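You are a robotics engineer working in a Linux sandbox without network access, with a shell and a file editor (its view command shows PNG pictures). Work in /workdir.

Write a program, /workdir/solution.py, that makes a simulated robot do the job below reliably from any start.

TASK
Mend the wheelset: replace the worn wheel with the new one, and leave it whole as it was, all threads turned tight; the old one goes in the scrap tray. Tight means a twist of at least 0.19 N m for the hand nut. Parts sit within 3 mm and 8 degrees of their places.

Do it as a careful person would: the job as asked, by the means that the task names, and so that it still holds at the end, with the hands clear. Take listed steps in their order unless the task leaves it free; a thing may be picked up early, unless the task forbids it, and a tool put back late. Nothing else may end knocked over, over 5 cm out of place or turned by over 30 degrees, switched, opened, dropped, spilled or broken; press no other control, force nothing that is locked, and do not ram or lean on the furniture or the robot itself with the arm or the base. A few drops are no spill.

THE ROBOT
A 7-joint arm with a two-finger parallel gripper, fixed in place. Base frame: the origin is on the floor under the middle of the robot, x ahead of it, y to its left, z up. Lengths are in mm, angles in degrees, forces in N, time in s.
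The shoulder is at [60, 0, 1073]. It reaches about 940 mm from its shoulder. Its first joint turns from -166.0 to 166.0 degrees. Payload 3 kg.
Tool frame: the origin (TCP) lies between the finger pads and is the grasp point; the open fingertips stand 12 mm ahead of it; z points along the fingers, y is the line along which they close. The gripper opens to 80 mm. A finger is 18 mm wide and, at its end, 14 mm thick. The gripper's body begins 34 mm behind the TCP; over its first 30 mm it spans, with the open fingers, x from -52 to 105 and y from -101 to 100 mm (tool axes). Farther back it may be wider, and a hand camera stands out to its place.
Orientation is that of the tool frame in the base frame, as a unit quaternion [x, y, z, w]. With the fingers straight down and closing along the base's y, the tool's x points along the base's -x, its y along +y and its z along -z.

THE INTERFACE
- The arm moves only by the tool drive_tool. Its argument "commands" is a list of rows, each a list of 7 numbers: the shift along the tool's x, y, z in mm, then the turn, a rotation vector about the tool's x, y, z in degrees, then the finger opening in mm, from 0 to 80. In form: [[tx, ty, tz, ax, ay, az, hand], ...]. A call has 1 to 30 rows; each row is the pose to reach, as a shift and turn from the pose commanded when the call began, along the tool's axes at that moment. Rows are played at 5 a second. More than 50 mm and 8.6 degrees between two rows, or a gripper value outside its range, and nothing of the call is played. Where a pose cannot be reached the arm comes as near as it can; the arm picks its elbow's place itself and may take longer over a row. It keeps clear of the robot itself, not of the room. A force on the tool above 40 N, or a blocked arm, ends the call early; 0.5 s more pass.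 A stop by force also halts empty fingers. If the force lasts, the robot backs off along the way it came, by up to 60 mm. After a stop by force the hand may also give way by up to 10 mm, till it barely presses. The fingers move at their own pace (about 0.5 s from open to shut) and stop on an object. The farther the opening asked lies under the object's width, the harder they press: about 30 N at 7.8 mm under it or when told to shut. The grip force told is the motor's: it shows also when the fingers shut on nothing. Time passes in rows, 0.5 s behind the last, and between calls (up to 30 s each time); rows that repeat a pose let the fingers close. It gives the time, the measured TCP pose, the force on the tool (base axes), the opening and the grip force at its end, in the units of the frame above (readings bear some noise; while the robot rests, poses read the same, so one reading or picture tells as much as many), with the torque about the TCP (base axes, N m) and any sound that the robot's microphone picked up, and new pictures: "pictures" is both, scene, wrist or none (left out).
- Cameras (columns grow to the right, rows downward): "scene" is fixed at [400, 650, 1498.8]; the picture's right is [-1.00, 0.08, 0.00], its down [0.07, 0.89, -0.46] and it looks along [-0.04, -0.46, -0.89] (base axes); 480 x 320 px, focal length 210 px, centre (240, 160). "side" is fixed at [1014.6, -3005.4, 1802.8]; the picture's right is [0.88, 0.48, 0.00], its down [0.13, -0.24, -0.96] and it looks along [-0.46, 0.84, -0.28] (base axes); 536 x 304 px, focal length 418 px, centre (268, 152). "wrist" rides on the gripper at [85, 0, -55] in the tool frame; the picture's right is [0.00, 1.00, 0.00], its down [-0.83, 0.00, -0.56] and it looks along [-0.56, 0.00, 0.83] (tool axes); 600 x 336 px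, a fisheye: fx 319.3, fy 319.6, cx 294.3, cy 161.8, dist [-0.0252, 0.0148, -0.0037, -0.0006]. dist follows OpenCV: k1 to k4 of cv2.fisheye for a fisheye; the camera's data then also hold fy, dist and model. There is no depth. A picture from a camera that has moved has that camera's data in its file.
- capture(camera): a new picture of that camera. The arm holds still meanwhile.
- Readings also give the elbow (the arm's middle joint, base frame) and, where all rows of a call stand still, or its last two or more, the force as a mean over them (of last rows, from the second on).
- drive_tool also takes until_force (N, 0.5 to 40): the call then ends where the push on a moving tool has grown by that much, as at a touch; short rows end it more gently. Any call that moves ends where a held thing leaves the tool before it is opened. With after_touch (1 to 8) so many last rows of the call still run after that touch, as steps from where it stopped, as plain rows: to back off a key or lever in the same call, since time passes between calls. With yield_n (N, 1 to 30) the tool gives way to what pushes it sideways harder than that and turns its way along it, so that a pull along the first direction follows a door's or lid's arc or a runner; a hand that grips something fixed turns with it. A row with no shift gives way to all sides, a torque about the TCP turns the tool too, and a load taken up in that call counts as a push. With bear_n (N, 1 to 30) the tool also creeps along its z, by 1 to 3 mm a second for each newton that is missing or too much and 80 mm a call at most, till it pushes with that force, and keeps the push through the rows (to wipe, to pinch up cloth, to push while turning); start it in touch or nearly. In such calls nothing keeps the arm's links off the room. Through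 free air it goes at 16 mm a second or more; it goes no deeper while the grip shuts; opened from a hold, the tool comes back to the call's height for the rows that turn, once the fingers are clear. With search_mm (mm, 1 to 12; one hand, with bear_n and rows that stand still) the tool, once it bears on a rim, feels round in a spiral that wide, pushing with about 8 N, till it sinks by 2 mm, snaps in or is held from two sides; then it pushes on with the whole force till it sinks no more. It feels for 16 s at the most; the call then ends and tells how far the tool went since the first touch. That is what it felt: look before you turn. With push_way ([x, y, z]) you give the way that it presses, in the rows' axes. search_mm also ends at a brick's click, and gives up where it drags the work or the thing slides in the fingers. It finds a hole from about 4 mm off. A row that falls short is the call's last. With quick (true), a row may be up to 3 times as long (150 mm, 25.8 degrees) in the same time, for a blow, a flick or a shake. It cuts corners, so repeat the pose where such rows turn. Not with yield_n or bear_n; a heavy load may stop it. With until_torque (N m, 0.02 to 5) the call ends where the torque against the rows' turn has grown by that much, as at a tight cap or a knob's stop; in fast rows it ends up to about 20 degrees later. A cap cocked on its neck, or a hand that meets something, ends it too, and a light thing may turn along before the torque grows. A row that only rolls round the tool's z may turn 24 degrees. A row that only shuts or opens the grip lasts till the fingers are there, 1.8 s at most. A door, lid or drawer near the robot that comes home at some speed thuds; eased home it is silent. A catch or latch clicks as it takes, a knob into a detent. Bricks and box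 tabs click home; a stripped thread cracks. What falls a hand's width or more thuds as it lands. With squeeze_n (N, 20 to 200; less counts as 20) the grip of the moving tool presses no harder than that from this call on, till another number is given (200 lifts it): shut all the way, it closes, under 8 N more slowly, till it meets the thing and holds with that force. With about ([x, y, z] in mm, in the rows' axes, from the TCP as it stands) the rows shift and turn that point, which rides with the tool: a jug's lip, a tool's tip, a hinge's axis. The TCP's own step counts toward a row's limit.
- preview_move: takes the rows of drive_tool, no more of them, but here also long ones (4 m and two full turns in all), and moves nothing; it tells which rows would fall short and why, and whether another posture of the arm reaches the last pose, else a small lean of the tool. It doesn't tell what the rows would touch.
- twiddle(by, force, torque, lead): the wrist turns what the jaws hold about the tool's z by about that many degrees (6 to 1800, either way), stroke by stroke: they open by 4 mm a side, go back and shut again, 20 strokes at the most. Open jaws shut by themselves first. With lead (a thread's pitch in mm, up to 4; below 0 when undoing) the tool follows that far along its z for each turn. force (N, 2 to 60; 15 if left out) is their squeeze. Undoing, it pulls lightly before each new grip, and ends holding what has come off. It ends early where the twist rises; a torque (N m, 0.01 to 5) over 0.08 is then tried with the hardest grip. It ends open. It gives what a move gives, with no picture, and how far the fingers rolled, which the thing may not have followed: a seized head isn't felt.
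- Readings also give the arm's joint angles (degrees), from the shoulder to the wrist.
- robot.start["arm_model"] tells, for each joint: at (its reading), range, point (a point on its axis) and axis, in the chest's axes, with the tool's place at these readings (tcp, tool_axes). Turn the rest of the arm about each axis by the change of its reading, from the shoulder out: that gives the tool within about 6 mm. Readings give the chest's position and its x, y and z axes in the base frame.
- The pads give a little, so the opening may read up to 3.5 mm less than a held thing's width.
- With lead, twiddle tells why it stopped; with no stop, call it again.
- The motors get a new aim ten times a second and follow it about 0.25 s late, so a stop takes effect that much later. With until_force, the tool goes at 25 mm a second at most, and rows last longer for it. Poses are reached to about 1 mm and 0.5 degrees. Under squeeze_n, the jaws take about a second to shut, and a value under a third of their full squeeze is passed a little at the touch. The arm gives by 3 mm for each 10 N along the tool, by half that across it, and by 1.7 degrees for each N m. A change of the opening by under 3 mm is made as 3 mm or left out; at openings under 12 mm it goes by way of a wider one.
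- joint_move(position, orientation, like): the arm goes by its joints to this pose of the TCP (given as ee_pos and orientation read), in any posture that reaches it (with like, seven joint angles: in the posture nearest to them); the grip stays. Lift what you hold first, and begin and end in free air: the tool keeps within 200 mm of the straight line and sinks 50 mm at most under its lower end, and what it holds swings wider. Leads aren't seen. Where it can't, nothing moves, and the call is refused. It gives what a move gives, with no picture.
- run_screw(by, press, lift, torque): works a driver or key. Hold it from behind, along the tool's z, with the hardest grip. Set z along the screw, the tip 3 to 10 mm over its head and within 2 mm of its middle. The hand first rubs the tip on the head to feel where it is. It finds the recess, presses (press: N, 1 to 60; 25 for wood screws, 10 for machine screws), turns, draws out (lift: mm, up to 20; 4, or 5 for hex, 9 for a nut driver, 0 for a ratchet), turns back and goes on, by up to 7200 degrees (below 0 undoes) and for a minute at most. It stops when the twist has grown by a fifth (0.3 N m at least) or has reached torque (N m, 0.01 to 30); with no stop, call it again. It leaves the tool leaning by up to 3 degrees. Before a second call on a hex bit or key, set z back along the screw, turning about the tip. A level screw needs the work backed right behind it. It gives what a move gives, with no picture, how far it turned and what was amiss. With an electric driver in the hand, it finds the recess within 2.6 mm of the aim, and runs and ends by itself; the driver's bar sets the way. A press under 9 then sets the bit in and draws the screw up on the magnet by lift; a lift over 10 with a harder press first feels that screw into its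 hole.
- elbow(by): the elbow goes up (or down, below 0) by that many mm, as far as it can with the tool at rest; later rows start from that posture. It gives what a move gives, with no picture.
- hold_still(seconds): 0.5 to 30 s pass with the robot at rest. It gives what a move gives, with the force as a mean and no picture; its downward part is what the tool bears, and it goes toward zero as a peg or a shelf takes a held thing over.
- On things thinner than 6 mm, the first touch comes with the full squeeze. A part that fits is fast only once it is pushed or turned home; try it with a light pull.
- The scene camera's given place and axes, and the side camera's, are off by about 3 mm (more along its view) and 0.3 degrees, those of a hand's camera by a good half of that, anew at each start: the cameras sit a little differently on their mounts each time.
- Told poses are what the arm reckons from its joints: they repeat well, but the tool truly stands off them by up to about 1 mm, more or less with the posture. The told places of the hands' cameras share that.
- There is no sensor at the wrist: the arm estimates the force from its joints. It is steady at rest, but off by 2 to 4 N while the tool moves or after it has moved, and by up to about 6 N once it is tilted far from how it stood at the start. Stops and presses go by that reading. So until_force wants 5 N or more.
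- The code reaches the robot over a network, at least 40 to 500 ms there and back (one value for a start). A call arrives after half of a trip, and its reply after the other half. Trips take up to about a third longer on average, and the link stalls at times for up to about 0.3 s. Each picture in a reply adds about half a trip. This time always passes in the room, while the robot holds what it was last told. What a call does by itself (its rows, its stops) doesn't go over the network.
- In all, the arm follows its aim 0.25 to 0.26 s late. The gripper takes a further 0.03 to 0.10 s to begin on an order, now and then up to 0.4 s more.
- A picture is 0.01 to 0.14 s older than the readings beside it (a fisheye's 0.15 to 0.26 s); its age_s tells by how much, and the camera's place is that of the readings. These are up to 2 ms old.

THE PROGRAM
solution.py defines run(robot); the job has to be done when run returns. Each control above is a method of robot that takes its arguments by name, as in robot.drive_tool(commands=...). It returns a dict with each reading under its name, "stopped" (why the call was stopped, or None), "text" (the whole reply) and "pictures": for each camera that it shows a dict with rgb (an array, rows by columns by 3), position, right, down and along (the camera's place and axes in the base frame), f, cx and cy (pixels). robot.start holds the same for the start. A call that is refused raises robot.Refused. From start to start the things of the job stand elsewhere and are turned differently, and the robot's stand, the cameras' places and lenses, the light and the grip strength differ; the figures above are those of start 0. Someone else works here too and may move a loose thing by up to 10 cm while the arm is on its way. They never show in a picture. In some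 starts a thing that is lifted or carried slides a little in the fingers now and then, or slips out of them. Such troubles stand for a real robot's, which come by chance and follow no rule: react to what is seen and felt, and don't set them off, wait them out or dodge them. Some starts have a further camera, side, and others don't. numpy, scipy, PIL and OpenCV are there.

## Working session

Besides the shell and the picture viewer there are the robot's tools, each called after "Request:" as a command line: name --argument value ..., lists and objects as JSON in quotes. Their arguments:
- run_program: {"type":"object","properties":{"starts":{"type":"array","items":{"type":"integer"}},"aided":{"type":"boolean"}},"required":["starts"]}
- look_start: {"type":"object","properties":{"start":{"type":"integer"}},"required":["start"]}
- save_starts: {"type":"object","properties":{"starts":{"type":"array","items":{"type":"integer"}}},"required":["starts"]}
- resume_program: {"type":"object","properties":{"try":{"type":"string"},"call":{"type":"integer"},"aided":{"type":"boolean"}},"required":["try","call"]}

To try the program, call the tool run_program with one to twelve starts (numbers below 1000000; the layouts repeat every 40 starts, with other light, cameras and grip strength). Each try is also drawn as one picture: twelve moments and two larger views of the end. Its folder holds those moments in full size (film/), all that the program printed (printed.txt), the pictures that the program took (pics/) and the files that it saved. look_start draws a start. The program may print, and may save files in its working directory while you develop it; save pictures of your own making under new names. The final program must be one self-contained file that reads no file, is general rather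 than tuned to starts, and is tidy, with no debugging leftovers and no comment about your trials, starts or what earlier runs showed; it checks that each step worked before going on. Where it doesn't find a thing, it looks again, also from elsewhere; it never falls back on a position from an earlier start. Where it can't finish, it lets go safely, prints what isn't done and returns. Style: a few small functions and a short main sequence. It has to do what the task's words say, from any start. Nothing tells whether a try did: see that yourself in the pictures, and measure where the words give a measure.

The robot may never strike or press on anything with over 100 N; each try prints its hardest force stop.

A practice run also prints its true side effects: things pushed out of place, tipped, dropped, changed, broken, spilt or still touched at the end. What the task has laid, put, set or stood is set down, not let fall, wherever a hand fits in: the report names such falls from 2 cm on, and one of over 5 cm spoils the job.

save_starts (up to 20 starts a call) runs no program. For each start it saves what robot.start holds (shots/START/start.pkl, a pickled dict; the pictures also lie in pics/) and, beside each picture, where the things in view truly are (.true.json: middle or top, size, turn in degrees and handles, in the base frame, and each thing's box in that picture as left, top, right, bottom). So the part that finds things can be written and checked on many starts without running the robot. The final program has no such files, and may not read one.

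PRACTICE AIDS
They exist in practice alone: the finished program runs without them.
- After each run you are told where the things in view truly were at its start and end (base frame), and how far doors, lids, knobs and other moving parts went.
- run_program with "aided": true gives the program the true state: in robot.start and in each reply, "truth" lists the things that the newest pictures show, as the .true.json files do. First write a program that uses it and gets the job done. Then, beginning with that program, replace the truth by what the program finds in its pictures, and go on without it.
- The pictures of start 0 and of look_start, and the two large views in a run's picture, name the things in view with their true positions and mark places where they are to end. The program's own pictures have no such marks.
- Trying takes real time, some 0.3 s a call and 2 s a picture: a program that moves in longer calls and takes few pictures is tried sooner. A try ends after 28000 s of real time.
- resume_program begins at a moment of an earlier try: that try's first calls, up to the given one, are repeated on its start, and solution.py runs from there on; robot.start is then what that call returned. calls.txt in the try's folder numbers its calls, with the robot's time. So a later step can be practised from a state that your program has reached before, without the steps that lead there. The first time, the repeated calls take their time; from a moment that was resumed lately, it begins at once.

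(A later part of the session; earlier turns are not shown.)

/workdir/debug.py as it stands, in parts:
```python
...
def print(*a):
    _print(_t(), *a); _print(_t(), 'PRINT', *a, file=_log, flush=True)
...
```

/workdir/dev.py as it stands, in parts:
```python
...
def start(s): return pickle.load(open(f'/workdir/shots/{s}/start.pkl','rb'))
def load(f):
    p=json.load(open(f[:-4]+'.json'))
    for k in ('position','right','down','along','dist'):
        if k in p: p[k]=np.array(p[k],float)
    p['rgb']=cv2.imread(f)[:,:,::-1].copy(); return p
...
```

```bash
cd /workdir && awk '$1>=520 && $1<=680' runs/019_start100/log.txt | cut -c1-215 | sed -e "s/ j \[[^]]*\]//" | head -120
```

```text
 521.1 #313 rows 6 {} p [372.1, 661.2, 934.9] sw -33.5 tilt 0.2 F [-0.9, 0.3, -2.0] Tz 0.02 w 42.3 g 26.9 
 527.1 #314 rows 27 {} p [372.2, 661.4, 915.1] sw 179.5 tilt 0.4 F [-1.1, -0.2, -0.9] Tz -0.06 w 42.3 g 27.1 
 527.1 >> check_hold
 528.2 #315 rows 2 {'pictures': 'wrist'} p [372.1, 661.5, 914.7] sw 179.9 tilt 0.5 F [-1.3, 0.1, -0.7] Tz -0.07 w 42.3 g 26.5 
 528.2   VIEW 64
 528.2   MEASURE hand nut held [0.75, 0.66, 0.77, 0.72, 0.27, 0.75, 0.07] [371.9  661.25 897.72] tilt 0.8 x -115.3 
 528.2   HOLD [-0.22  0.02 16.98] axis [ 0.43 -0.01] yaw -180.0
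 529.7 #316 rows 2 {} p [372.9, 660.8, 905.8] sw 180.0 tilt 0.3 F [1.0, -1.3, 0.4] Tz -0.07 w 42.3 g 26.7 
 530.6 #317 rows 1 {} p [372.9, 660.8, 905.9] sw 180.0 tilt 0.3 F [1.1, -1.4, 0.1] Tz -0.07 w 42.3 g 26.6 
 531.5 #318 rows 1 {} p [372.9, 660.6, 905.6] sw 180.0 tilt 0.8 F [0.6, -0.4, -0.1] Tz -0.02 w 42.3 g 27.0 
 532.3 #319 rows 1 {} p [372.9, 660.7, 905.6] sw 180.0 tilt 0.8 F [0.5, -0.3, 0.0] Tz -0.03 w 42.3 g 26.6 
 533.2 #320 rows 1 {} p [371.9, 661.1, 906.5] sw 179.9 tilt 0.3 F [0.8, -0.3, -1.4] Tz -0.11 w 42.3 g 27.4 
 534.1 #321 rows 1 {} p [371.9, 660.9, 906.3] sw 179.9 tilt 0.3 F [0.7, -0.4, -1.5] Tz -0.12 w 42.3 g 26.8 
 535.0 #322 rows 1 {} p [372.9, 659.6, 905.1] sw 180.1 tilt 0.3 F [0.1, -1.8, -2.4] Tz -0.09 w 42.3 g 26.9 
 535.8 #323 rows 1 {} p [372.8, 659.7, 905.2] sw 180.0 tilt 0.3 F [0.2, -1.7, -2.3] Tz -0.06 w 42.3 g 27.3 
 536.7 #324 rows 1 {} p [371.7, 660.4, 906.3] sw 179.9 tilt 0.8 F [-0.8, -1.0, -1.2] Tz 0.05 w 42.3 g 26.8 
 538.6 #325 rows 7 {'until_force': 9} p [372.5, 660.2, 894.4] sw 179.9 tilt 0.2 F [-0.2, -0.1, 1.8] Tz -0.1 w 42.3 g 26.9 ['stopped in row 6: the force on the tool changed by a
 539.5 #326 rows 1 {} p [372.5, 660.2, 894.4] sw 180.0 tilt 0.2 F [-1.2, -4.4, 4.3] Tz -0.09 w 42.3 g 26.9 
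 546.5 #327 rows 23 {'until_torque': 0.35} p [372.6, 660.4, 892.5] sw -90.2 tilt 0.5 F [-0.8, -1.8, 3.1] Tz 0.08 w 42.0 g 26.2 
 547.6 #328 rows 2 {} p [372.6, 660.4, 892.5] sw -90.2 tilt 0.3 F [-0.2, -1.1, -8.9] Tz 0.03 w 42.0 g 25.8 
 548.6 #329 rows 2 {} p [372.6, 660.4, 892.5] sw -90.2 tilt 0.3 F [-2.6, -5.5, -1.6] Tz 0.07 w 42.0 g 26.3 
 550.1 #330 rows 1 {'squeeze_n': 200} p [372.6, 660.6, 892.9] sw -90.2 tilt 0.3 F [-0.1, 0.5, 1.2] Tz -0.11 w 57.1 g 0.0 
 553.4 #331 rows 13 {} p [371.8, 660.9, 891.4] sw 180.5 tilt 0.7 F [0.3, -1.0, 1.8] Tz 0.03 w 57.1 g 0.0 
 554.2 #332 rows 1 {} p [373.2, 660.7, 892.6] sw 179.6 tilt 0.0 F [0.1, 0.5, -1.0] Tz 0.03 w 57.1 g 0.0 
 555.5 #333 rows 1 {'squeeze_n': 22} p [372.9, 661.2, 893.7] sw 179.6 tilt 0.2 F [-0.1, -0.7, 2.7] Tz -0.1 w 43.7 g 21.3 
 556.3 #334 rows 1 {} p [372.9, 661.2, 893.7] sw 179.6 tilt 0.2 F [-0.3, -1.3, 4.6] Tz -0.1 w 43.7 g 21.4 
 561.6 #335 rows 23 {'until_torque': 0.35} p [371.9, 661.0, 891.9] sw -90.3 tilt 0.2 F [-3.8, -0.7, 2.1] Tz -0.03 w 43.7 g 20.6 
 562.7 #336 rows 1 {'squeeze_n': 200} p [373.2, 661.3, 890.2] sw -90.7 tilt 0.2 F [-0.5, 0.7, 1.3] Tz -0.12 w 56.6 g 0.0 
 565.9 #337 rows 13 {} p [372.8, 661.1, 890.6] sw 180.7 tilt 0.1 F [-0.9, -0.5, 1.0] Tz -0.14 w 56.6 g 0.1 
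 566.8 #338 rows 1 {} p [373.2, 660.8, 891.6] sw 179.6 tilt 0.2 F [0.1, -0.2, 1.2] Tz 0.03 w 56.6 g 0.0 
 568.0 #339 rows 1 {'squeeze_n': 22} p [372.8, 661.1, 891.5] sw 179.7 tilt 0.2 F [-0.1, -0.3, 0.2] Tz -0.06 w 42.3 g 22.3 
 568.9 #340 rows 1 {} p [372.8, 661.1, 891.5] sw 179.7 tilt 0.2 F [0.0, -0.9, 2.5] Tz -0.02 w 42.3 g 21.8 
 574.2 #341 rows 23 {'until_torque': 0.35} p [371.8, 660.8, 889.7] sw -90.5 tilt 0.1 F [-2.2, 0.0, 0.1] Tz -0.07 w 42.0 g 21.1 
 575.2 #342 rows 1 {'squeeze_n': 200} p [373.2, 660.8, 889.6] sw -90.5 tilt 0.1 F [0.4, 0.2, 1.8] Tz -0.02 w 57.1 g 0.0 
 578.5 #343 rows 13 {} p [373.2, 660.8, 889.3] sw 180.5 tilt 0.3 F [1.9, -1.6, 0.4] Tz -0.02 w 57.1 g 0.0 
 579.4 #344 rows 1 {} p [372.3, 660.8, 890.4] sw 179.4 tilt 0.3 F [1.2, -1.2, 0.6] Tz -0.03 w 57.1 g 0.2 
 580.7 #345 rows 1 {'squeeze_n': 22} p [372.6, 660.7, 889.2] sw 179.4 tilt 0.3 F [1.9, -1.3, 1.7] Tz 0.06 w 43.7 g 20.2 
 581.5 #346 rows 1 {} p [372.6, 660.7, 889.2] sw 179.4 tilt 0.3 F [1.6, -1.4, 4.0] Tz 0.06 w 43.7 g 20.1 
 586.8 #347 rows 23 {'until_torque': 0.35} p [372.4, 660.7, 887.8] sw -90.7 tilt 0.2 F [1.5, -0.1, 1.3] Tz -0.19 w 43.7 g 20.6 
 587.9 #348 rows 1 {'squeeze_n': 200} p [372.3, 660.5, 887.4] sw -90.2 tilt 0.2 F [1.1, -0.6, 0.5] Tz -0.08 w 56.8 g 0.1 
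 591.3 #349 rows 13 {} p [372.5, 660.3, 887.4] sw 179.9 tilt 0.6 F [0.0, 1.8, -0.9] Tz 0.0 w 56.8 g 0.0 
 592.1 #350 rows 1 {} p [372.2, 660.4, 887.4] sw 179.7 tilt 0.4 F [-0.2, 1.0, -0.4] Tz -0.05 w 56.8 g 0.0 
 593.4 #351 rows 1 {'squeeze_n': 22} p [372.6, 660.2, 887.3] sw 179.8 tilt 0.3 F [0.0, 1.6, -0.1] Tz -0.04 w 42.0 g 21.0 
 594.2 #352 rows 1 {} p [372.6, 660.2, 887.3] sw 179.8 tilt 0.3 F [0.0, 1.0, 2.2] Tz -0.03 w 42.0 g 21.1 
 599.5 #353 rows 23 {'until_torque': 0.35} p [372.8, 660.3, 885.3] sw -90.3 tilt 0.2 F [0.5, -1.5, 1.6] Tz 0.01 w 42.0 g 20.0 
 600.4 #354 rows 1 {'squeeze_n': 200} p [371.9, 660.7, 885.3] sw -90.4 tilt 0.2 F [-0.5, -1.4, 2.0] Tz 0.0 w 56.8 g 0.0 
 603.8 #355 rows 13 {} p [372.5, 660.4, 885.7] sw 180.4 tilt 0.4 F [-0.3, 0.2, -0.7] Tz -0.05 w 56.8 g 0.1 
 604.7 #356 rows 1 {} p [372.2, 660.9, 885.4] sw 180.2 tilt 0.3 F [1.0, 1.2, -0.2] Tz -0.09 w 56.8 g 0.1 
 605.9 #357 rows 1 {'squeeze_n': 22} p [372.5, 660.6, 885.2] sw 179.7 tilt 0.4 F [0.8, 0.0, -0.5] Tz -0.09 w 43.7 g 21.5 
 606.8 #358 rows 1 {} p [372.5, 660.6, 885.2] sw 179.7 tilt 0.4 F [0.5, -0.1, 1.9] Tz -0.11 w 43.7 g 21.2 
 613.0 #359 rows 23 {'until_torque': 0.35} p [372.3, 660.6, 883.4] sw -90.7 tilt 0.1 F [0.1, 0.3, 5.2] Tz 0.06 w 43.7 g 21.4 
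 614.0 #360 rows 1 {'squeeze_n': 200} p [372.3, 660.3, 882.1] sw -90.2 tilt 0.1 F [0.1, 1.7, 2.9] Tz -0.03 w 56.6 g 0.0 
 617.3 #361 rows 13 {} p [372.4, 660.8, 882.5] sw 180.4 tilt 0.3 F [-0.3, -0.6, 0.2] Tz 0.02 w 56.6 g 0.1 
 618.2 #362 rows 1 {} p [372.5, 660.6, 882.6] sw 180.0 tilt 0.3 F [-1.1, 0.5, 0.2] Tz -0.06 w 56.6 g 0.0 
 619.5 #363 rows 1 {'squeeze_n': 22} p [372.7, 660.6, 882.9] sw 179.6 tilt 0.3 F [-1.4, 0.1, 0.0] Tz -0.1 w 41.7 g 21.1 
 620.3 #364 rows 1 {} p [372.7, 660.5, 882.9] sw 179.6 tilt 0.3 F [-1.6, -0.3, 2.1] Tz -0.08 w 41.7 g 21.7 
 625.6 #365 rows 23 {'until_torque': 0.35} p [372.3, 660.6, 881.0] sw -90.5 tilt 0.2 F [-1.1, -4.0, -0.5] Tz -0.05 w 41.7 g 21.5 
 626.7 #366 rows 1 {'squeeze_n': 200} p [372.2, 660.6, 881.0] sw -90.4 tilt 0.1 F [-0.9, -1.4, -0.3] Tz -0.02 w 56.6 g 0.1 
 630.1 #367 rows 13 {} p [372.5, 660.7, 881.1] sw 180.0 tilt 0.1 F [0.8, 0.1, 1.0] Tz 0.01 w 56.6 g 0.1 
 631.0 #368 rows 1 {} p [372.5, 660.8, 881.1] sw 179.8 tilt 0.1 F [0.7, 0.0, 1.0] Tz -0.01 w 56.6 g 0.0 
 633.0 #369 rows 1 {'squeeze_n': 22} p [372.8, 660.7, 879.8] sw 180.2 tilt 0.4 F [0.4, 0.7, 2.0] Tz -0.09 w 43.7 g 20.6 
 633.8 #370 rows 1 {} p [372.8, 660.7, 879.8] sw 180.2 tilt 0.4 F [0.2, -0.2, 2.1] Tz -0.09 w 43.7 g 21.1 
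 640.4 #371 rows 23 {'until_torque': 0.35} p [372.1, 660.5, 878.2] sw -79.7 tilt 0.2 F [0.2, 0.6, 1.2] Tz -0.33 w 43.7 g 21.0 ['stopped in row 23: the torque grew by the amount asked;
 640.4 >> tighten
 642.2 #372 rows 1 {'squeeze_n': 200} p [372.3, 660.7, 877.1] sw -79.2 tilt 0.2 F [-1.2, -0.1, 0.9] Tz -0.05 w 56.6 g 0.0 
 643.8 #373 rows 1 {'squeeze_n': 200} p [372.2, 660.7, 877.2] sw -79.2 tilt 0.2 F [-1.2, -0.1, 1.0] Tz -0.03 w 50.7 g 26.9 
 644.7 #374 rows 1 {} p [372.2, 660.7, 877.2] sw -80.1 tilt 0.2 F [-0.5, 0.1, 1.7] Tz 0.02 w 50.7 g 26.8 
 645.6 #375 rows 1 {} p [372.2, 660.7, 877.1] sw -81.0 tilt 0.2 F [0.1, -0.1, 1.8] Tz 0.06 w 50.7 g 26.4 
 646.4 #376 rows 1 {} p [372.2, 660.7, 877.1] sw -81.5 tilt 0.2 F [-0.1, 0.0, 0.9] Tz 0.06 w 50.7 g 26.8 
 647.3 #377 rows 1 {} p [372.2, 660.6, 877.1] sw -82.5 tilt 0.2 F [0.4, -0.7, 1.3] Tz -0.03 w 50.7 g 27.2 
 648.2 #378 rows 1 {} p [372.2, 660.6, 877.1] sw -83.5 tilt 0.2 F [-0.6, 0.0, 1.8] Tz 0.04 w 50.7 g 27.3 
 649.0 #379 rows 1 {} p [372.3, 660.6, 877.1] sw -83.9 tilt 0.2 F [-0.4, -0.6, 1.9] Tz 0.01 w 50.7 g 27.1 
 649.9 #380 rows 1 {} p [372.2, 660.6, 877.1] sw -84.9 tilt 0.2 F [0.2, -1.4, 1.6] Tz 0.05 w 50.7 g 27.0 
 650.7 #381 rows 1 {} p [372.2, 660.6, 877.1] sw -85.7 tilt 0.2 F [0.7, -0.2, 0.7] Tz 0.02 w 50.7 g 26.6 
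 651.6 #382 rows 1 {} p [372.2, 660.6, 877.0] sw -86.6 tilt 0.3 F [1.2, -1.6, 1.3] Tz 0.06 w 50.7 g 27.5 
 652.5 #383 rows 1 {} p [372.2, 660.6, 877.0] sw -87.1 tilt 0.3 F [0.9, -2.1, 0.7] Tz -0.03 w 50.7 g 27.9 
 653.3 #384 rows 1 {} p [372.2, 660.6, 877.0] sw -88.0 tilt 0.3 F [0.7, -1.4, -0.3] Tz -0.01 w 50.7 g 26.8 
 654.2 #385 rows 1 {} p [372.2, 660.6, 877.0] sw -88.9 tilt 0.3 F [0.7, -1.5, 0.8] Tz -0.01 w 50.7 g 26.9 
 655.1 #386 rows 1 {} p [372.2, 660.6, 877.0] sw -89.8 tilt 0.3 F [0.4, -1.1, 0.7] Tz -0.13 w 50.7 g 26.5 
 655.9 #387 rows 1 {} p [372.2, 660.6, 877.0] sw -90.2 tilt 0.3 F [0.6, -0.3, -0.5] Tz -0.12 w 50.7 g 26.7 
 656.8 #388 rows 1 {} p [372.2, 660.6, 876.9] sw -91.1 tilt 0.3 F [1.1, 0.5, -1.1] Tz -0.06 w 50.7 g 26.9 
 657.7 #389 rows 1 {} p [372.2, 660.6, 876.9] sw -92.1 tilt 0.2 F [0.5, 0.2, -0.6] Tz -0.1 w 50.7 g 27.3 
 658.5 #390 rows 1 {} p [372.2, 660.6, 876.9] sw -92.6 tilt 0.2 F [0.4, 0.4, -0.3] Tz -0.07 w 50.7 g 27.0 
 659.4 #391 rows 1 {} p [372.2, 660.6, 876.9] sw -93.6 tilt 0.2 F [-0.1, 0.9, 0.0] Tz -0.1 w 50.7 g 27.0 
 660.3 #392 rows 1 {} p [372.1, 660.5, 876.9] sw -94.5 tilt 0.2 F [0.3, 0.9, 0.2] Tz 0.06 w 50.7 g 27.3 
 661.1 #393 rows 1 {} p [372.1, 660.5, 876.9] sw -95.0 tilt 0.2 F [0.9, 0.3, 0.3] Tz 0.0 w 50.7 g 26.2 
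 662.0 #394 rows 1 {} p [372.1, 660.5, 876.9] sw -96.0 tilt 0.3 F [0.2, -0.2, 0.4] Tz -0.04 w 50.7 g 27.3 
 662.9 #395 rows 1 {} p [372.1, 660.5, 876.8] sw -96.9 tilt 0.4 F [1.0, -0.6, 1.1] Tz -0.09 w 50.7 g 26.1 
 662.9   -> tighten False
 663.9 #396 rows 1 {'squeeze_n': 200} p [372.1, 660.5, 876.8] sw -96.9 tilt 0.4 F [0.9, -0.6, 1.1] Tz -0.11 w 56.6 g 0.0 
 667.2 #397 rows 13 {} p [372.4, 660.4, 877.6] sw 180.7 tilt 0.3 F [-0.7, 0.1, 1.3] Tz -0.04 w 56.6 g 0.1 
 668.1 #398 rows 1 {} p [372.8, 661.0, 876.8] sw 179.3 tilt 0.1 F [-1.1, -0.3, 2.0] Tz -0.05 w 56.6 g 0.0 
 669.1 #399 rows 1 {'squeeze_n': 22} p [372.1, 660.8, 876.4] sw 179.3 tilt 0.1 F [-0.9, -1.4, 1.9] Tz -0.02 w 50.7 g 21.7 
 670.0 #400 rows 1 {} p [372.0, 660.9, 876.3] sw 179.3 tilt 0.2 F [-1.2, -1.6, 3.9] Tz -0.06 w 50.7 g 21.0 
 675.2 #401 rows 23 {'until_torque': 0.35} p [372.3, 660.9, 874.7] sw -90.8 tilt 0.1 F [-1.0, 0.1, 3.0] Tz -0.1 w 50.7 g 21.5 
 676.3 #402 rows 1 {'squeeze_n': 200} p [372.0, 660.9, 873.7] sw -90.9 tilt 0.1 F [-0.3, -0.4, 1.2] Tz -0.04 w 56.6 g 0.0 
 679.6 #403 rows 13 {} p [371.5, 661.2, 874.0] sw 180.6 tilt 0.1 F [0.0, -0.6, 2.3] Tz 0.01 w 56.6 g 0.3 
```

```bash
cd /workdir && ls runs/019_start103 | head; du -sh runs/019_start103; head -5 runs/019_start103/calls.txt | cut -c1-400; python3 - <<'E'
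import pickle,glob,numpy as np
for f in sorted(glob.glob('shots/*/start.pkl'), key=lambda f:int(f.split('/')[1])):
    s=pickle.load(open(f,'rb'))
    print(f.split('/')[1], s['ee_pos'], np.round(s['orientation'],2), np.int32(s['joint angles']))
E
```

```text
calls.txt
film
film.png
log.txt
pics
printed.txt
solution.py
views.pkl
11M	runs/019_start103
1 3.9 s drive_tool
2 4.9 s drive_tool
3 6.1 s drive_tool
4 7.1 s drive_tool
5 8.0 s drive_tool
0 [261.8, 408.4, 1161.3] [0. 1. 0. 0.] [ 68 -18  -4 125  -1  73  64]
1 [529.3, 69.2, 1168.3] [ 0.  1. -0. -0.] [  7 -15   1 121   0  74   8]
2 [480.3, 47.1, 1078.8] [0. 1. 0. 0.] [  5 -22   0 140   0  61   6]
3 [424.4, -109.5, 1074.8] [ 0.  1. -0.  0.] [-15 -29  -1 147   0  62 -16]
4 [331.8, 353.5, 1144.9] [ 0.  1. -0.  0.] [ 51 -20   1 129   0  71  52]
5 [-85.3, 451.2, 1152.4] [0. 1. 0. 0.] [ 69 -19  34 123  11  73  98]
6 [373.3, 46.3, 1088.6] [-0.  1. -0.  0.] [ 19 -44  -9 155  -7  69  15]
7 [381.8, -299.3, 1076.7] [0. 1. 0. 0.] [  6 -27 -45 137 -21  64 -25]
8 [260.8, 353.7, 1162.9] [0. 1. 0. 0.] [ 77 -28 -13 132  -6  75  66]
9 [396.9, 102.0, 1112.3] [ 0.  1.  0. -0.] [ 15 -37   1 147   1  69  16]
10 [213.4, 424.2, 1075.9] [0. 1. 0. 0.] [ 69 -16   0 136   0  60  70]
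11 [460.9, 241.9, 1100.4] [-0.  1.  0.  0.] [ 29 -14   1 130   0  64  30]
12 [397.7, 101.5, 1075.7] [0. 1. 0. 0.] [ 16 -35   0 151   0  63  16]
13 [392.0, 318.7, 1131.1] [0. 1. 0. 0.] [ 42 -17   1 128   0  68  43]
14 [247.9, 370.3, 1162.5] [0. 1. 0. 0.] [ 84 -27 -18 131  -8  75  70]
15 [15.4, 391.7, 1132.6] [0. 1. 0. 0.] [ 64 -33  26 138  15  72  83]
16 [511.4, 18.2, 1131.2] [0. 1. 0. 0.] [  2 -18   0 129   0  69   2]
17 [418.9, 122.7, 1149.2] [-0.  1. -0.  0.] [ 16 -32   2 138   1  73  17]
18 [409.1, 22.5, 1126.7] [0. 1. 0. 0.] [  1 -37   1 145   1  72   2]
19 [385.2, 260.0, 1123.6] [ 0.  1.  0. -0.] [ 37 -25   0 136   0  68  38]
20 [394.3, 110.5, 1091.5] [-0.  1. -0.  0.] [ 18 -36   0 149   0  66  18]
21 [352.9, 404.1, 1151.8] [0. 1. 0. 0.] [ 53 -11   0 119   0  72  54]
22 [531.6, 84.8, 1166.6] [0. 1. 0. 0.] [  9 -14   0 120   0  74  10]
23 [381.3, 272.5, 1133.4] [0. 1. 0. 0.] [ 39 -24   1 134   0  69  40]
24 [420.9, 44.6, 1070.2] [-0.  1.  0.  0.] [  6 -32   0 150   0  62   6]
25 [173.7, 396.0, 1097.2] [0. 1. 0. 0.] [ 73 -24   0 140   0  64  73]
26 [364.8, 137.8, 1130.2] [ 0.  1.  0. -0.] [ 27 -41  -2 147  -1  73  25]
27 [310.7, 462.5, 1172.6] [0. 1. 0. 0.] [ 61  -6   0 111   0  75  61]
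28 [317.6, 288.2, 1136.2] [0. 1. 0. 0.] [ 58 -31  -8 139  -4  71  52]
29 [355.0, 249.3, 1155.7] [0. 1. 0. 0.] [ 37 -31   1 136   1  74  39]
30 [395.0, 281.2, 1093.8] [0. 1. 0. 0.] [ 39 -20   0 136   0  63  39]
31 [343.8, 337.6, 1144.8] [ 0.  1.  0. -0.] [ 48 -21   1 129   0  71  49]
32 [390.4, 53.1, 1171.0] [ 0.  1. -0.  0.] [  6 -41   1 141   1  79   7]
33 [515.7, 42.9, 1076.0] [0. 1. 0. 0.] [  3 -15   2 135   0  60   4]
34 [441.0, 238.6, 1073.8] [0. 1. 0. 0.] [ 31 -16   1 136   0  60  31]
35 [461.2, -131.5, 1115.8] [0. 1. 0. 0.] [-16 -23  -1 136   0  67 -17]
36 [-88.8, 455.2, 1075.7] [0. 1. 0. 0.] [ 65 -15  40 131  11  61  99]
37 [312.2, 408.0, 1166.6] [-0.  1.  0.  0.] [ 56 -14   1 120   0  74  57]
38 [377.2, -76.6, 1129.6] [ 0.  1.  0. -0.] [ -4 -43  -7 148  -5  74  -8]
39 [437.3, 117.6, 1145.1] [0. 1. 0. 0.] [ 14 -29   2 136   1  72  16]
```

```bash
cd /workdir && grep -l "out of reach" runs/0*/log.txt | while read f; do echo $f $(grep -c "out of reach" $f); done; grep -h "out of reach" runs/01[3-8]*/log.txt runs/019_start1{00,01,02,04,05,06,07,08,09,10,11}/log.txt | cut -c1-300 | head -20; echo; for f in runs/01[6-9]*/log.txt; do echo -n "$f "; grep -m1 " #1 rows" $f | sed -e 's/.* p /p /' -e 's/tilt.* j / j /' | cut -c1-100; done
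```

```text
runs/013_start20/log.txt 21
runs/013_start33/log.txt 21
runs/013_start35/log.txt 21
runs/013_start37/log.txt 21
runs/019_start103/log.txt 18796
 331.1 #183 rows 26 {} p [305.4, 758.8, 934.2] sw 26.1 tilt 1.9 F [-0.2, -0.6, -0.8] Tz -0.07 w 79.8 g 0.0 j [ 67  70  17  26 -17  85 -22] ['out of reach, approached as far as the arm can: row 4 (row 4: the arm is stretched; short by 3.0 mm and 4.0 de']
 332.3 #184 rows 23 {} p [304.5, 758.2, 930.0] sw 33.4 tilt 2.5 F [-1.3, -0.6, 0.5] Tz -0.02 w 79.8 g 0.0 j [ 67  70  17  26 -17  85 -29] ['out of reach, approached as far as the arm can: row 2 (row 2: the arm is stretched; short by 6.0 mm and 7.0 de']
 333.5 #185 rows 27 {'until_force': 10} p [304.3, 758.8, 922.8] sw 42.3 tilt 3.0 F [-0.2, 1.1, 0.8] Tz 0.08 w 79.8 g 0.1 j [ 69  71  13  26 -15  85 -39] ['out of reach, approached as far as the arm can: row 2 (row 2: the arm is stretched; short by 4.0 mm and 3.0 de']
 345.7 #194 rows 26 {} p [306.2, 758.8, 934.6] sw 22.4 tilt 1.9 F [-1.6, 2.0, 0.2] Tz 0.04 w 79.8 g 0.1 j [ 70  70   8  25  -8  86 -20] ['out of reach, approached as far as the arm can: row 4 (row 4: the arm is stretched; short by 3.0 mm and 8.0 de']
 347.1 #195 rows 23 {} p [306.5, 758.4, 930.4] sw 30.7 tilt 2.1 F [-1.8, 0.5, 0.7] Tz -0.04 w 79.8 g 0.1 j [ 69  71   9  24  -9  86 -28] ['out of reach, approached as far as the arm can: row 2 (row 2: the arm is stretched; short by 6.0 mm and 7.0 de']
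 348.3 #196 rows 27 {'until_force': 10} p [305.7, 757.4, 925.3] sw 36.9 tilt 2.8 F [-0.6, 1.7, -0.6] Tz 0.04 w 79.8 g 0.1 j [ 70  70   9  26 -10  85 -34] ['out of reach, approached as far as the arm can: row 2 (row 2: the arm is stretched; short by 6.0 mm and 6.0 de']
 360.6 #205 rows 26 {} p [305.8, 759.1, 934.7] sw 22.6 tilt 1.7 F [-0.5, 1.2, -0.6] Tz -0.06 w 79.8 g 0.1 j [ 70  71   5  24  -6  86 -21] ['out of reach, approached as far as the arm can: row 4 (row 4: the arm is stretched; short by 4.0 mm and 8.0 de']
 361.8 #206 rows 23 {} p [306.4, 758.4, 929.9] sw 29.9 tilt 2.0 F [-0.8, -0.8, 0.7] Tz 0.02 w 79.8 g 0.0 j [ 70  71   5  23  -6  86 -28] ['out of reach, approached as far as the arm can: row 2 (row 2: the arm is stretched; short by 6.0 mm and 8.0 de']
 362.9 #207 rows 27 {'until_force': 10} p [306.3, 758.4, 925.8] sw 36.2 tilt 2.5 F [0.1, 1.3, 0.5] Tz -0.02 w 79.8 g 0.1 j [ 71  72   5  23  -7  86 -34] ['out of reach, approached as far as the arm can: row 2 (row 2: the arm is stretched; short by 5.0 mm and 6.0 de']
 375.1 #216 rows 26 {} p [307.1, 759.8, 934.4] sw 22.5 tilt 1.5 F [-2.1, 0.2, -0.4] Tz -0.03 w 79.8 g 0.1 j [ 72  69  -2  27   1  84 -22] ['out of reach, approached as far as the arm can: row 4 (row 4: the arm is stretched; short by 3.0 mm and 8.0 de']
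 376.0 #217 rows 23 {} p [306.5, 759.1, 933.0] sw 26.3 tilt 1.8 F [-0.9, 1.1, 1.0] Tz -0.01 w 79.8 g 0.1 j [ 72  69  -1  27   0  84 -26] ['out of reach, approached as far as the arm can: row 1 (row 1: the arm is stretched; short by 3.0 mm and 4.0 de']
 377.2 #218 rows 27 {'until_force': 10} p [306.8, 757.6, 926.9] sw 32.5 tilt 2.5 F [-1.4, 0.5, 0.8] Tz 0.08 w 79.8 g 0.2 j [ 72  69  -1  27   0  84 -32] ['out of reach, approached as far as the arm can: row 2 (row 2: the arm is stretched; short by 6.0 mm and 6.0 de']
 389.7 #227 rows 26 {} p [306.7, 759.8, 933.9] sw 23.3 tilt 1.7 F [0.2, 2.4, -0.3] Tz 0.04 w 79.8 g 0.0 j [ 72  69  -1  28   0  84 -23] ['out of reach, approached as far as the arm can: row 4 (row 4: the arm is stretched; short by 3.0 mm and 7.0 de']
 390.7 #228 rows 23 {} p [307.1, 759.5, 932.6] sw 26.9 tilt 1.8 F [0.2, 0.4, -1.8] Tz -0.05 w 79.8 g 0.0 j [ 72  70   0  25   0  85 -26] ['out of reach, approached as far as the arm can: row 1 (row 1: the arm is stretched; short by 3.0 mm and 4.0 de']
 391.9 #229 rows 27 {'until_force': 10} p [306.4, 758.7, 928.3] sw 33.1 tilt 2.6 F [-0.9, 0.6, 0.0] Tz 0.01 w 79.8 g 0.1 j [ 72  71   0  25  -1  85 -32] ['out of reach, approached as far as the arm can: row 2 (row 2: the arm is stretched; short by 6.0 mm and 6.0 de']
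 403.8 #238 rows 25 {} p [306.4, 759.3, 934.6] sw 19.4 tilt 1.5 F [-2.1, 0.6, 0.4] Tz -0.1 w 79.8 g 0.0 j [ 72  68  -2  29   1  83 -19] ['out of reach, approached as far as the arm can: row 3 (row 3: the arm is stretched; short by 2.0 mm and 4.0 de']
 404.8 #239 rows 23 {} p [306.1, 759.1, 931.5] sw 23.6 tilt 1.9 F [-1.3, 0.2, -0.3] Tz -0.07 w 79.8 g 0.1 j [ 72  68  -1  28   0  84 -23] ['out of reach, approached as far as the arm can: row 1 (row 1: the arm is stretched; short by 3.0 mm and 3.0 de']
 406.0 #240 rows 27 {'until_force': 10} p [306.1, 758.1, 927.2] sw 29.8 tilt 2.4 F [-1.4, 1.7, -0.5] Tz -0.19 w 79.8 g 0.1 j [ 72  71  -1  25   0  85 -29] ['out of reach, approached as far as the arm can: row 2 (row 2: the arm is stretched; short by 6.0 mm and 6.0 de']
 418.1 #249 rows 26 {} p [306.9, 759.2, 934.5] sw 23.0 tilt 1.7 F [-1.4, 1.7, 0.8] Tz -0.04 w 79.8 g 0.1 j [ 72  68  -1  29   0  83 -23] ['out of reach, approached as far as the arm can: row 4 (row 4: the arm is stretched; short by 3.0 mm and 7.0 de']
 419.0 #250 rows 23 {} p [306.1, 758.8, 932.2] sw 26.7 tilt 1.8 F [-1.4, 2.0, 0.3] Tz 0.04 w 79.8 g 0.1 j [ 72  70   0  24   0  85 -26] ['out of reach, approached as far as the arm can: row 1 (row 1: the arm is stretched; short by 3.0 mm and 4.0 de']

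runs/016_start0/log.txt p [531.1, 405.0, 1059.8] sw 0.0  j [ 55  13 -15 102   4  64  -2] 
runs/016_start15/log.txt p [206.2, 527.5, 1059.9] sw 0.3  j [ 61   0  13 119   0  59   0] 
runs/016_start16/log.txt p [665.6, 287.1, 1059.8] sw -0.2  j [15 22 11 89 -5 68  3] 
runs/016_start20/log.txt p [349.5, 605.6, 1061.2] sw -0.0  j [ 44  24  24  89 -10  69   6] 
runs/016_start22/log.txt p [402.6, 467.5, 1060.1] sw -0.2  j [ 31   6  23 112  -3  61   2] 
runs/016_start30/log.txt p [207.6, 602.4, 1060.3] sw -0.0  j [ 58  13  19 102  -5  64   3] 
runs/016_start33/log.txt p [667.2, 244.8, 1059.9] sw 0.2  j [12 19 10 94 -4 66  2] 
runs/016_start35/log.txt p [640.6, -232.9, 1060.3] sw 0.2  j [-19  14  -3 101   0  64   0] 
runs/016_start36/log.txt p [219.1, 512.8, 1060.8] sw 0.2  j [ 55  -1  17 121   0  59   0] 
runs/016_start37/log.txt p [531.3, 473.4, 1060.0] sw 0.3  j [47 21 -2 90  1 67 -1] 
runs/016_start38/log.txt p [573.8, 277.8, 1059.8] sw -0.0  j [ 15   7  13 111  -1  61   1] 
runs/016_start6/log.txt p [571.7, 282.4, 1060.3] sw 0.1  j [ 31   6  -3 111   0  61   0] 
runs/017_start0/log.txt p [531.2, 404.5, 1059.6] sw 0.2  j [ 55  13 -15 103   3  63  -2] 
runs/017_start15/log.txt p [206.2, 527.3, 1060.2] sw 0.1  j [ 61   0  13 119   0  60   0] 
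runs/017_start38/log.txt p [574.2, 278.1, 1060.0] sw -0.0  j [ 15   7  13 111  -1  61   1] 
runs/017_start56/log.txt p [669.4, 284.5, 1059.6] sw 0.2  j [17 22  9 89 -3 68  2] 
runs/017_start60/log.txt p [343.9, 603.4, 1060.7] sw 0.0  j [54 21 12 90 -4 67  2] 
runs/017_start73/log.txt p [670.5, 239.4, 1059.8] sw -0.2  j [ 31  19 -11  93   4  67  -2] 
runs/017_start75/log.txt p [640.7, -232.9, 1059.9] sw -0.2  j [ 11  17 -36 101  11  65  -7] 
runs/017_start77/log.txt p [533.7, 474.0, 1060.7] sw 0.2  j [49 22 -5 89  2 68 -1] 
runs/018_start41/log.txt p [541.8, -331.2, 1059.8] sw 0.1  j [-48   7  14 111  -1  61   1] 
runs/018_start43/log.txt p [657.0, 194.6, 1060.3] sw -0.1  j [ 19  14  -1 101   0  64   0] 
runs/018_start44/log.txt p [592.1, 345.3, 1059.5] sw 0.3  j [36 15 -3 99  1 65  0] 
runs/018_start47/log.txt p [144.6, -663.3, 1060.4] sw -0.3  j [-98  22  18  90  -7  68   4] 
runs/018_start48/log.txt p [332.3, 602.8, 1060.2] sw 0.3  j [56 20 10 92 -4 67  2] 
runs/018_start50/log.txt p [585.8, 338.8, 1059.1] sw 0.2  j [ 50  14 -19 101   5  64  -3] 
runs/018_start51/log.txt p [213.4, 533.7, 1060.2] sw 0.0  j [ 65   2   8 117   0  60   0] 
runs/018_start52/log.txt p [388.1, 455.2, 1059.6] sw -0.1  j [ 75   3 -21 116   1  60   0] 
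runs/019_start100/log.txt p [345.6, 600.2, 1059.8] sw -0.0  j [46 22 21 91 -8 67  5] 
runs/019_start101/log.txt p [586.1, 281.2, 1060.4] sw 0.3  j [ 30   9  -2 108   0  62   0] 
runs/019_start102/log.txt p [396.6, 467.5, 1060.0] sw 0.2  j [ 65   5 -11 113   1  61  -1] 
runs/019_start103/log.txt p [-6.6, 508.2, 1086.4] sw -60.0  j [ -8 -82  65 117  70 108  12] ["out of reach, approached as far 
runs/019_start104/log.txt p [659.7, 191.6, 1059.7] sw 0.1  j [ -8  16  29 100  -8  65   5] 
runs/019_start105/log.txt p [205.4, 604.5, 1060.1] sw 0.3  j [ 46  15  33 102  -9  64   5] 
runs/019_start106/log.txt p [397.5, 537.9, 1060.5] sw 0.3  j [64 15 -7 99  2 65 -1] 
runs/019_start107/log.txt p [280.6, 532.9, 1060.7] sw 0.1  j [ 41   6  27 113  -3  61   2] 
runs/019_start108/log.txt p [205.2, 598.7, 1060.3] sw 0.1  j [ 46  14  33 104  -8  64   5] 
runs/019_start109/log.txt p [334.6, 537.4, 1059.9] sw 0.2  j [ 52  10  10 107  -2  62   1] 
runs/019_start110/log.txt p [207.6, 599.1, 1060.5] sw 0.2  j [ 64  12  13 103  -3  64   1] 
runs/019_start111/log.txt p [361.7, 565.1, 1060.3] sw -0.1  j [37 18 28 97 -9 66  5] 
```

Request:
save_starts --starts '[103,63,143]'

```text
shots/103: start.pkl, pics/000_scene.true.json, pics/000_wrist.true.json, pics/000_side.true.json
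shots/63: start.pkl, pics/000_scene.true.json, pics/000_wrist.true.json, pics/000_side.true.json
shots/143: start.pkl, pics/000_scene.true.json, pics/000_wrist.true.json, pics/000_side.true.json
```

```bash
cd /workdir && python3 - <<'E'
import pickle,glob,numpy as np
for n in (23,63,103,143):
    s=pickle.load(open(f'shots/{n}/start.pkl','rb'))
    print(n, s['ee_pos'], np.round(s['orientation'],2), np.int32(s['joint angles']), s['elbow'], s['chest position'], s['chest axes'])
print(s['arm_model'])
E
python3 - <<'E'
import re,glob,numpy as np
J=[]
for f in glob.glob('/workdir/runs/01[6-9]*/log.txt'):
    if '103' in f: continue
    j=np.array([[int(x) for x in m.split()] for m in re.findall(r' j \[([^\]]*)\]',open(f).read())])
    J.append(j)
    if abs(j[:,2]).max()>40 or abs(j[:,4]).max()>40: print(f, j.min(0), j.max(0))
J=np.vstack(J); print(J.min(0),J.max(0))
E
```

```text
23 [381.3, 272.5, 1133.4] [0. 1. 0. 0.] [ 39 -24   1 134   0  69  40] [16.1, -33.9, 1395.0] [0.2, -0.0, 1073.0] [[1.0, -0.0004, 0.0], [0.0004, 1.0, 0.0], [0.0, 0.0, 1.0]]
63 [-181.1, 461.2, 1165.7] [0. 1. 0. 0.] [118  -7  -1 113   0  74 117] [41.9, 36.1, 1397.1] [-0.0, -0.0, 1073.1] [[1.0, -0.0004, 0.0], [0.0004, 1.0, 0.0], [0.0, 0.0, 1.0]]
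103 [-171.1, 372.7, 1108.7] [0. 1. 0. 0.] [ 58 -37  53 132  30  74  96] [-77.2, -95.9, 1353.1] [0.0, 0.1, 1072.9] [[1.0, 0.0, 0.0], [0.0, 1.0, 0.0], [0.0, 0.0, 1.0]]
143 [-128.3, 467.9, 1130.5] [ 0.  1. -0.  0.] [ 77 -11  32 120   6  69 106] [18.1, 15.0, 1397.1] [-0.0, -0.2, 1073.0] [[1.0, 0.0, 0.0], [0.0, 1.0, 0.0], [0.0, 0.0, 1.0]]
{'at': [77.07, -11.53, 32.57, 120.56, 6.58, 69.4, 106.83], 'range': [[-164.0, 164.0], [-99.0, 99.0], [-164.0, 164.0], [6.0, 174.0], [-164.0, 164.0], [-33.0, 179.0], [-209.0, 119.0]], 'point': [[60.0, 0.0, 0.0], [60.0, 0.0, 0.0], [45.9, -61.6, 309.6], [17.8, 14.8, 323.5], [-103.3, 383.7, 264.6], [-103.3, 383.7, 264.6], [-128.6, 467.9, 157.5]], 'axis': [[0.0, 0.0, 1.0], [-0.9746, 0.2238, 0.0], [-0.0448, -0.1949, 0.9798], [-0.9394, -0.3255, -0.1076], [-0.2699, 0.8958, -0.353], [-0.9574, -0.2886, -0.0003], [0.0007, -0.001, -1.0]], 'slides': [False, False, False, False, False, False, False], 'tcp': [-128.5, 467.8, 57.5], 'tool_axes': [[-1.0, 0.001, -0.0007], [0.001, 1.0, -0.001], [0.0007, -0.001, -1.0]]}
/workdir/runs/017_start60/log.txt [  21   -1  -11   41  -64   15 -185] [ 73  81  57 133  10  76 100]
/workdir/runs/018_start41/log.txt [ -89   -1  -13   81  -55   28 -166] [-22  55  67 130   9  64 101]
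/workdir/runs/019_start104/log.txt [ -25   11    0   61  -53   36 -171] [ 23  64  57 117   0  68 108]
/workdir/runs/016_start6/log.txt [   0  -20  -62   75  -21   29 -185] [ 77  54  25 146  31  71  96]
/workdir/runs/019_start109/log.txt [  21    4  -16   42  -40   29 -166] [ 77  72  48 123  12  76 101]
/workdir/runs/019_start107/log.txt [  16    4   -1   65  -55   33 -168] [ 69  69  61 125   0  71 106]
/workdir/runs/017_start73/log.txt [  -6   -4  -30   43  -69   17 -172] [ 45  79  36 133  26  75  92]
/workdir/runs/018_start48/log.txt [  35   -5  -14   42  -42   44 -175] [ 89  61  45 135  12  82 101]
/workdir/runs/017_start15/log.txt [  26  -26  -15   42  -41   27 -174] [ 89  68  52 154  11  85 102]
/workdir/runs/016_start30/log.txt [  29  -13  -41   52  -36   34 -179] [108  61  46 142  21  78 103]
/workdir/runs/018_start50/log.txt [  15    8  -47   44  -24   28 -187] [ 71  72  24 117  43  86  97]
/workdir/runs/018_start52/log.txt [ -63  -44  -42   45  -98  -22 -179] [ 94  71 125 158  32  82 102]
/workdir/runs/019_start106/log.txt [  23    7  -27   62  -37   31 -175] [ 80  65  43 119  22  67  94]
/workdir/runs/016_start38/log.txt [  -6  -16  -49   75  -30   28 -182] [ 66  52  39 146  22  72 102]
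/workdir/runs/016_start22/log.txt [   9    0   -4   67  -42   26 -162] [ 60  67  51 128   3  70 105]
/workdir/runs/018_start51/log.txt [  42  -32  -78   40  -26   38 -188] [157  67  34 154  40  81 101]
/workdir/runs/016_start15/log.txt [  39  -32  -75   82  -29   27 -187] [142  47  37 154  38  70 102]
/workdir/runs/019_start111/log.txt [  15  -14  -61   39  -42   36 -185] [117  79  50 140  38  84 106]
/workdir/runs/019_start100/log.txt [  20   -1   -2   44  -75   14 -183] [ 66  80  54 130   1  76 104]
/workdir/runs/019_start105/log.txt [  31    8    5   44  -47   33 -157] [ 77  76  57 120  -3  77 108]
/workdir/runs/016_start36/log.txt [  10  -10  -12   82  -58   24 -171] [ 84  66  70 135  11  68 104]
/workdir/runs/017_start75/log.txt [ -42  -10  -50   42  -39    1 -181] [ 17  73  24 140  41  76  84]
/workdir/runs/016_start20/log.txt [  24   -5  -40   44  -40   31 -180] [ 97  70  45 135  16  81 105]
/workdir/runs/019_start110/log.txt [  33    7  -13   45  -43   32 -168] [ 87  78  50 120  10  76 101]
/workdir/runs/017_start56/log.txt [  -2    0  -12   42  -77   23 -181] [ 38  83  39 129  10  76 100]
/workdir/runs/017_start77/log.txt [  14    0  -24   43  -54   24 -187] [ 63  80  43 128  20  75  95]
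/workdir/runs/016_start35/log.txt [ -44  -16  -59   51  -20   32 -184] [ 34  60  26 140  38  81  95]
/workdir/runs/018_start47/log.txt [-146   -4   -7   43 -159    0 -169] [-71  73  60 132   5  81 107]
/workdir/runs/019_start108/log.txt [  29    5    4   79  -51   31 -158] [ 82  59  60 123  -3  65 110]
[-146  -44  -78   39 -159  -22 -188] [157  83 125 158  43  86 110]
```

Request:
save_starts --starts '[200,201,202,203,204,205,206,207,208,209,210,211,212,213,214,215,216,217,218,219]'

```text
shots/200: start.pkl, pics/000_scene.true.json, pics/000_wrist.true.json, pics/000_side.true.json
shots/201: start.pkl, pics/000_scene.true.json, pics/000_wrist.true.json, pics/000_side.true.json
shots/202: start.pkl, pics/000_scene.true.json, pics/000_wrist.true.json, pics/000_side.true.json
shots/203: start.pkl, pics/000_scene.true.json, pics/000_wrist.true.json, pics/000_side.true.json
shots/204: start.pkl, pics/000_scene.true.json, pics/000_wrist.true.json, pics/000_side.true.json
shots/205: start.pkl, pics/000_scene.true.json, pics/000_wrist.true.json, pics/000_side.true.json
shots/206: start.pkl, pics/000_scene.true.json, pics/000_wrist.true.json, pics/000_side.true.json
shots/207: start.pkl, pics/000_scene.true.json, pics/000_wrist.true.json, pics/000_side.true.json
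shots/208: start.pkl, pics/000_scene.true.json, pics/000_wrist.true.json, pics/000_side.true.json
shots/209: start.pkl, pics/000_scene.true.json, pics/000_wrist.true.json, pics/000_side.true.json
shots/210: start.pkl, pics/000_scene.true.json, pics/000_wrist.true.json, pics/000_side.true.json
shots/211: start.pkl, pics/000_scene.true.json, pics/000_wrist.true.json, pics/000_side.true.json
shots/212: start.pkl, pics/000_scene.true.json, pics/000_wrist.true.json
shots/213: start.pkl, pics/000_scene.true.json, pics/000_wrist.true.json, pics/000_side.true.json
shots/214: start.pkl, pics/000_scene.true.json, pics/000_wrist.true.json, pics/000_side.true.json
shots/215: start.pkl, pics/000_scene.true.json, pics/000_wrist.true.json, pics/000_side.true.json
shots/216: start.pkl, pics/000_scene.true.json, pics/000_wrist.true.json, pics/000_side.true.json
shots/217: start.pkl, pics/000_scene.true.json, pics/000_wrist.true.json, pics/000_side.true.json
shots/218: start.pkl, pics/000_scene.true.json, pics/000_wrist.true.json, pics/000_side.true.json
shots/219: start.pkl, pics/000_scene.true.json, pics/000_wrist.true.json, pics/000_side.true.json
```

Request:
save_starts --starts '[220,221,222,223,224,225,226,227,228,229,230,231,232,233,234,235,236,237,238,239]'

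```text
shots/220: start.pkl, pics/000_scene.true.json, pics/000_wrist.true.json, pics/000_side.true.json
shots/221: start.pkl, pics/000_scene.true.json, pics/000_wrist.true.json, pics/000_side.true.json
shots/222: start.pkl, pics/000_scene.true.json, pics/000_wrist.true.json, pics/000_side.true.json
shots/223: start.pkl, pics/000_scene.true.json, pics/000_wrist.true.json, pics/000_side.true.json
shots/224: start.pkl, pics/000_scene.true.json, pics/000_wrist.true.json, pics/000_side.true.json
shots/225: start.pkl, pics/000_scene.true.json, pics/000_wrist.true.json, pics/000_side.true.json
shots/226: start.pkl, pics/000_scene.true.json, pics/000_wrist.true.json, pics/000_side.true.json
shots/227: start.pkl, pics/000_scene.true.json, pics/000_wrist.true.json, pics/000_side.true.json
shots/228: start.pkl, pics/000_scene.true.json, pics/000_wrist.true.json, pics/000_side.true.json
shots/229: start.pkl, pics/000_scene.true.json, pics/000_wrist.true.json, pics/000_side.true.json
shots/230: start.pkl, pics/000_scene.true.json, pics/000_wrist.true.json, pics/000_side.true.json
shots/231: start.pkl, pics/000_scene.true.json, pics/000_wrist.true.json, pics/000_side.true.json
shots/232: start.pkl, pics/000_scene.true.json, pics/000_wrist.true.json, pics/000_side.true.json
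shots/233: start.pkl, pics/000_scene.true.json, pics/000_wrist.true.json
shots/234: start.pkl, pics/000_scene.true.json, pics/000_wrist.true.json, pics/000_side.true.json
shots/235: start.pkl, pics/000_scene.true.json, pics/000_wrist.true.json, pics/000_side.true.json
shots/236: start.pkl, pics/000_scene.true.json, pics/000_wrist.true.json, pics/000_side.true.json
shots/237: start.pkl, pics/000_scene.true.json, pics/000_wrist.true.json, pics/000_side.true.json
shots/238: start.pkl, pics/000_scene.true.json, pics/000_wrist.true.json, pics/000_side.true.json
shots/239: start.pkl, pics/000_scene.true.json, pics/000_wrist.true.json, pics/000_side.true.json
```

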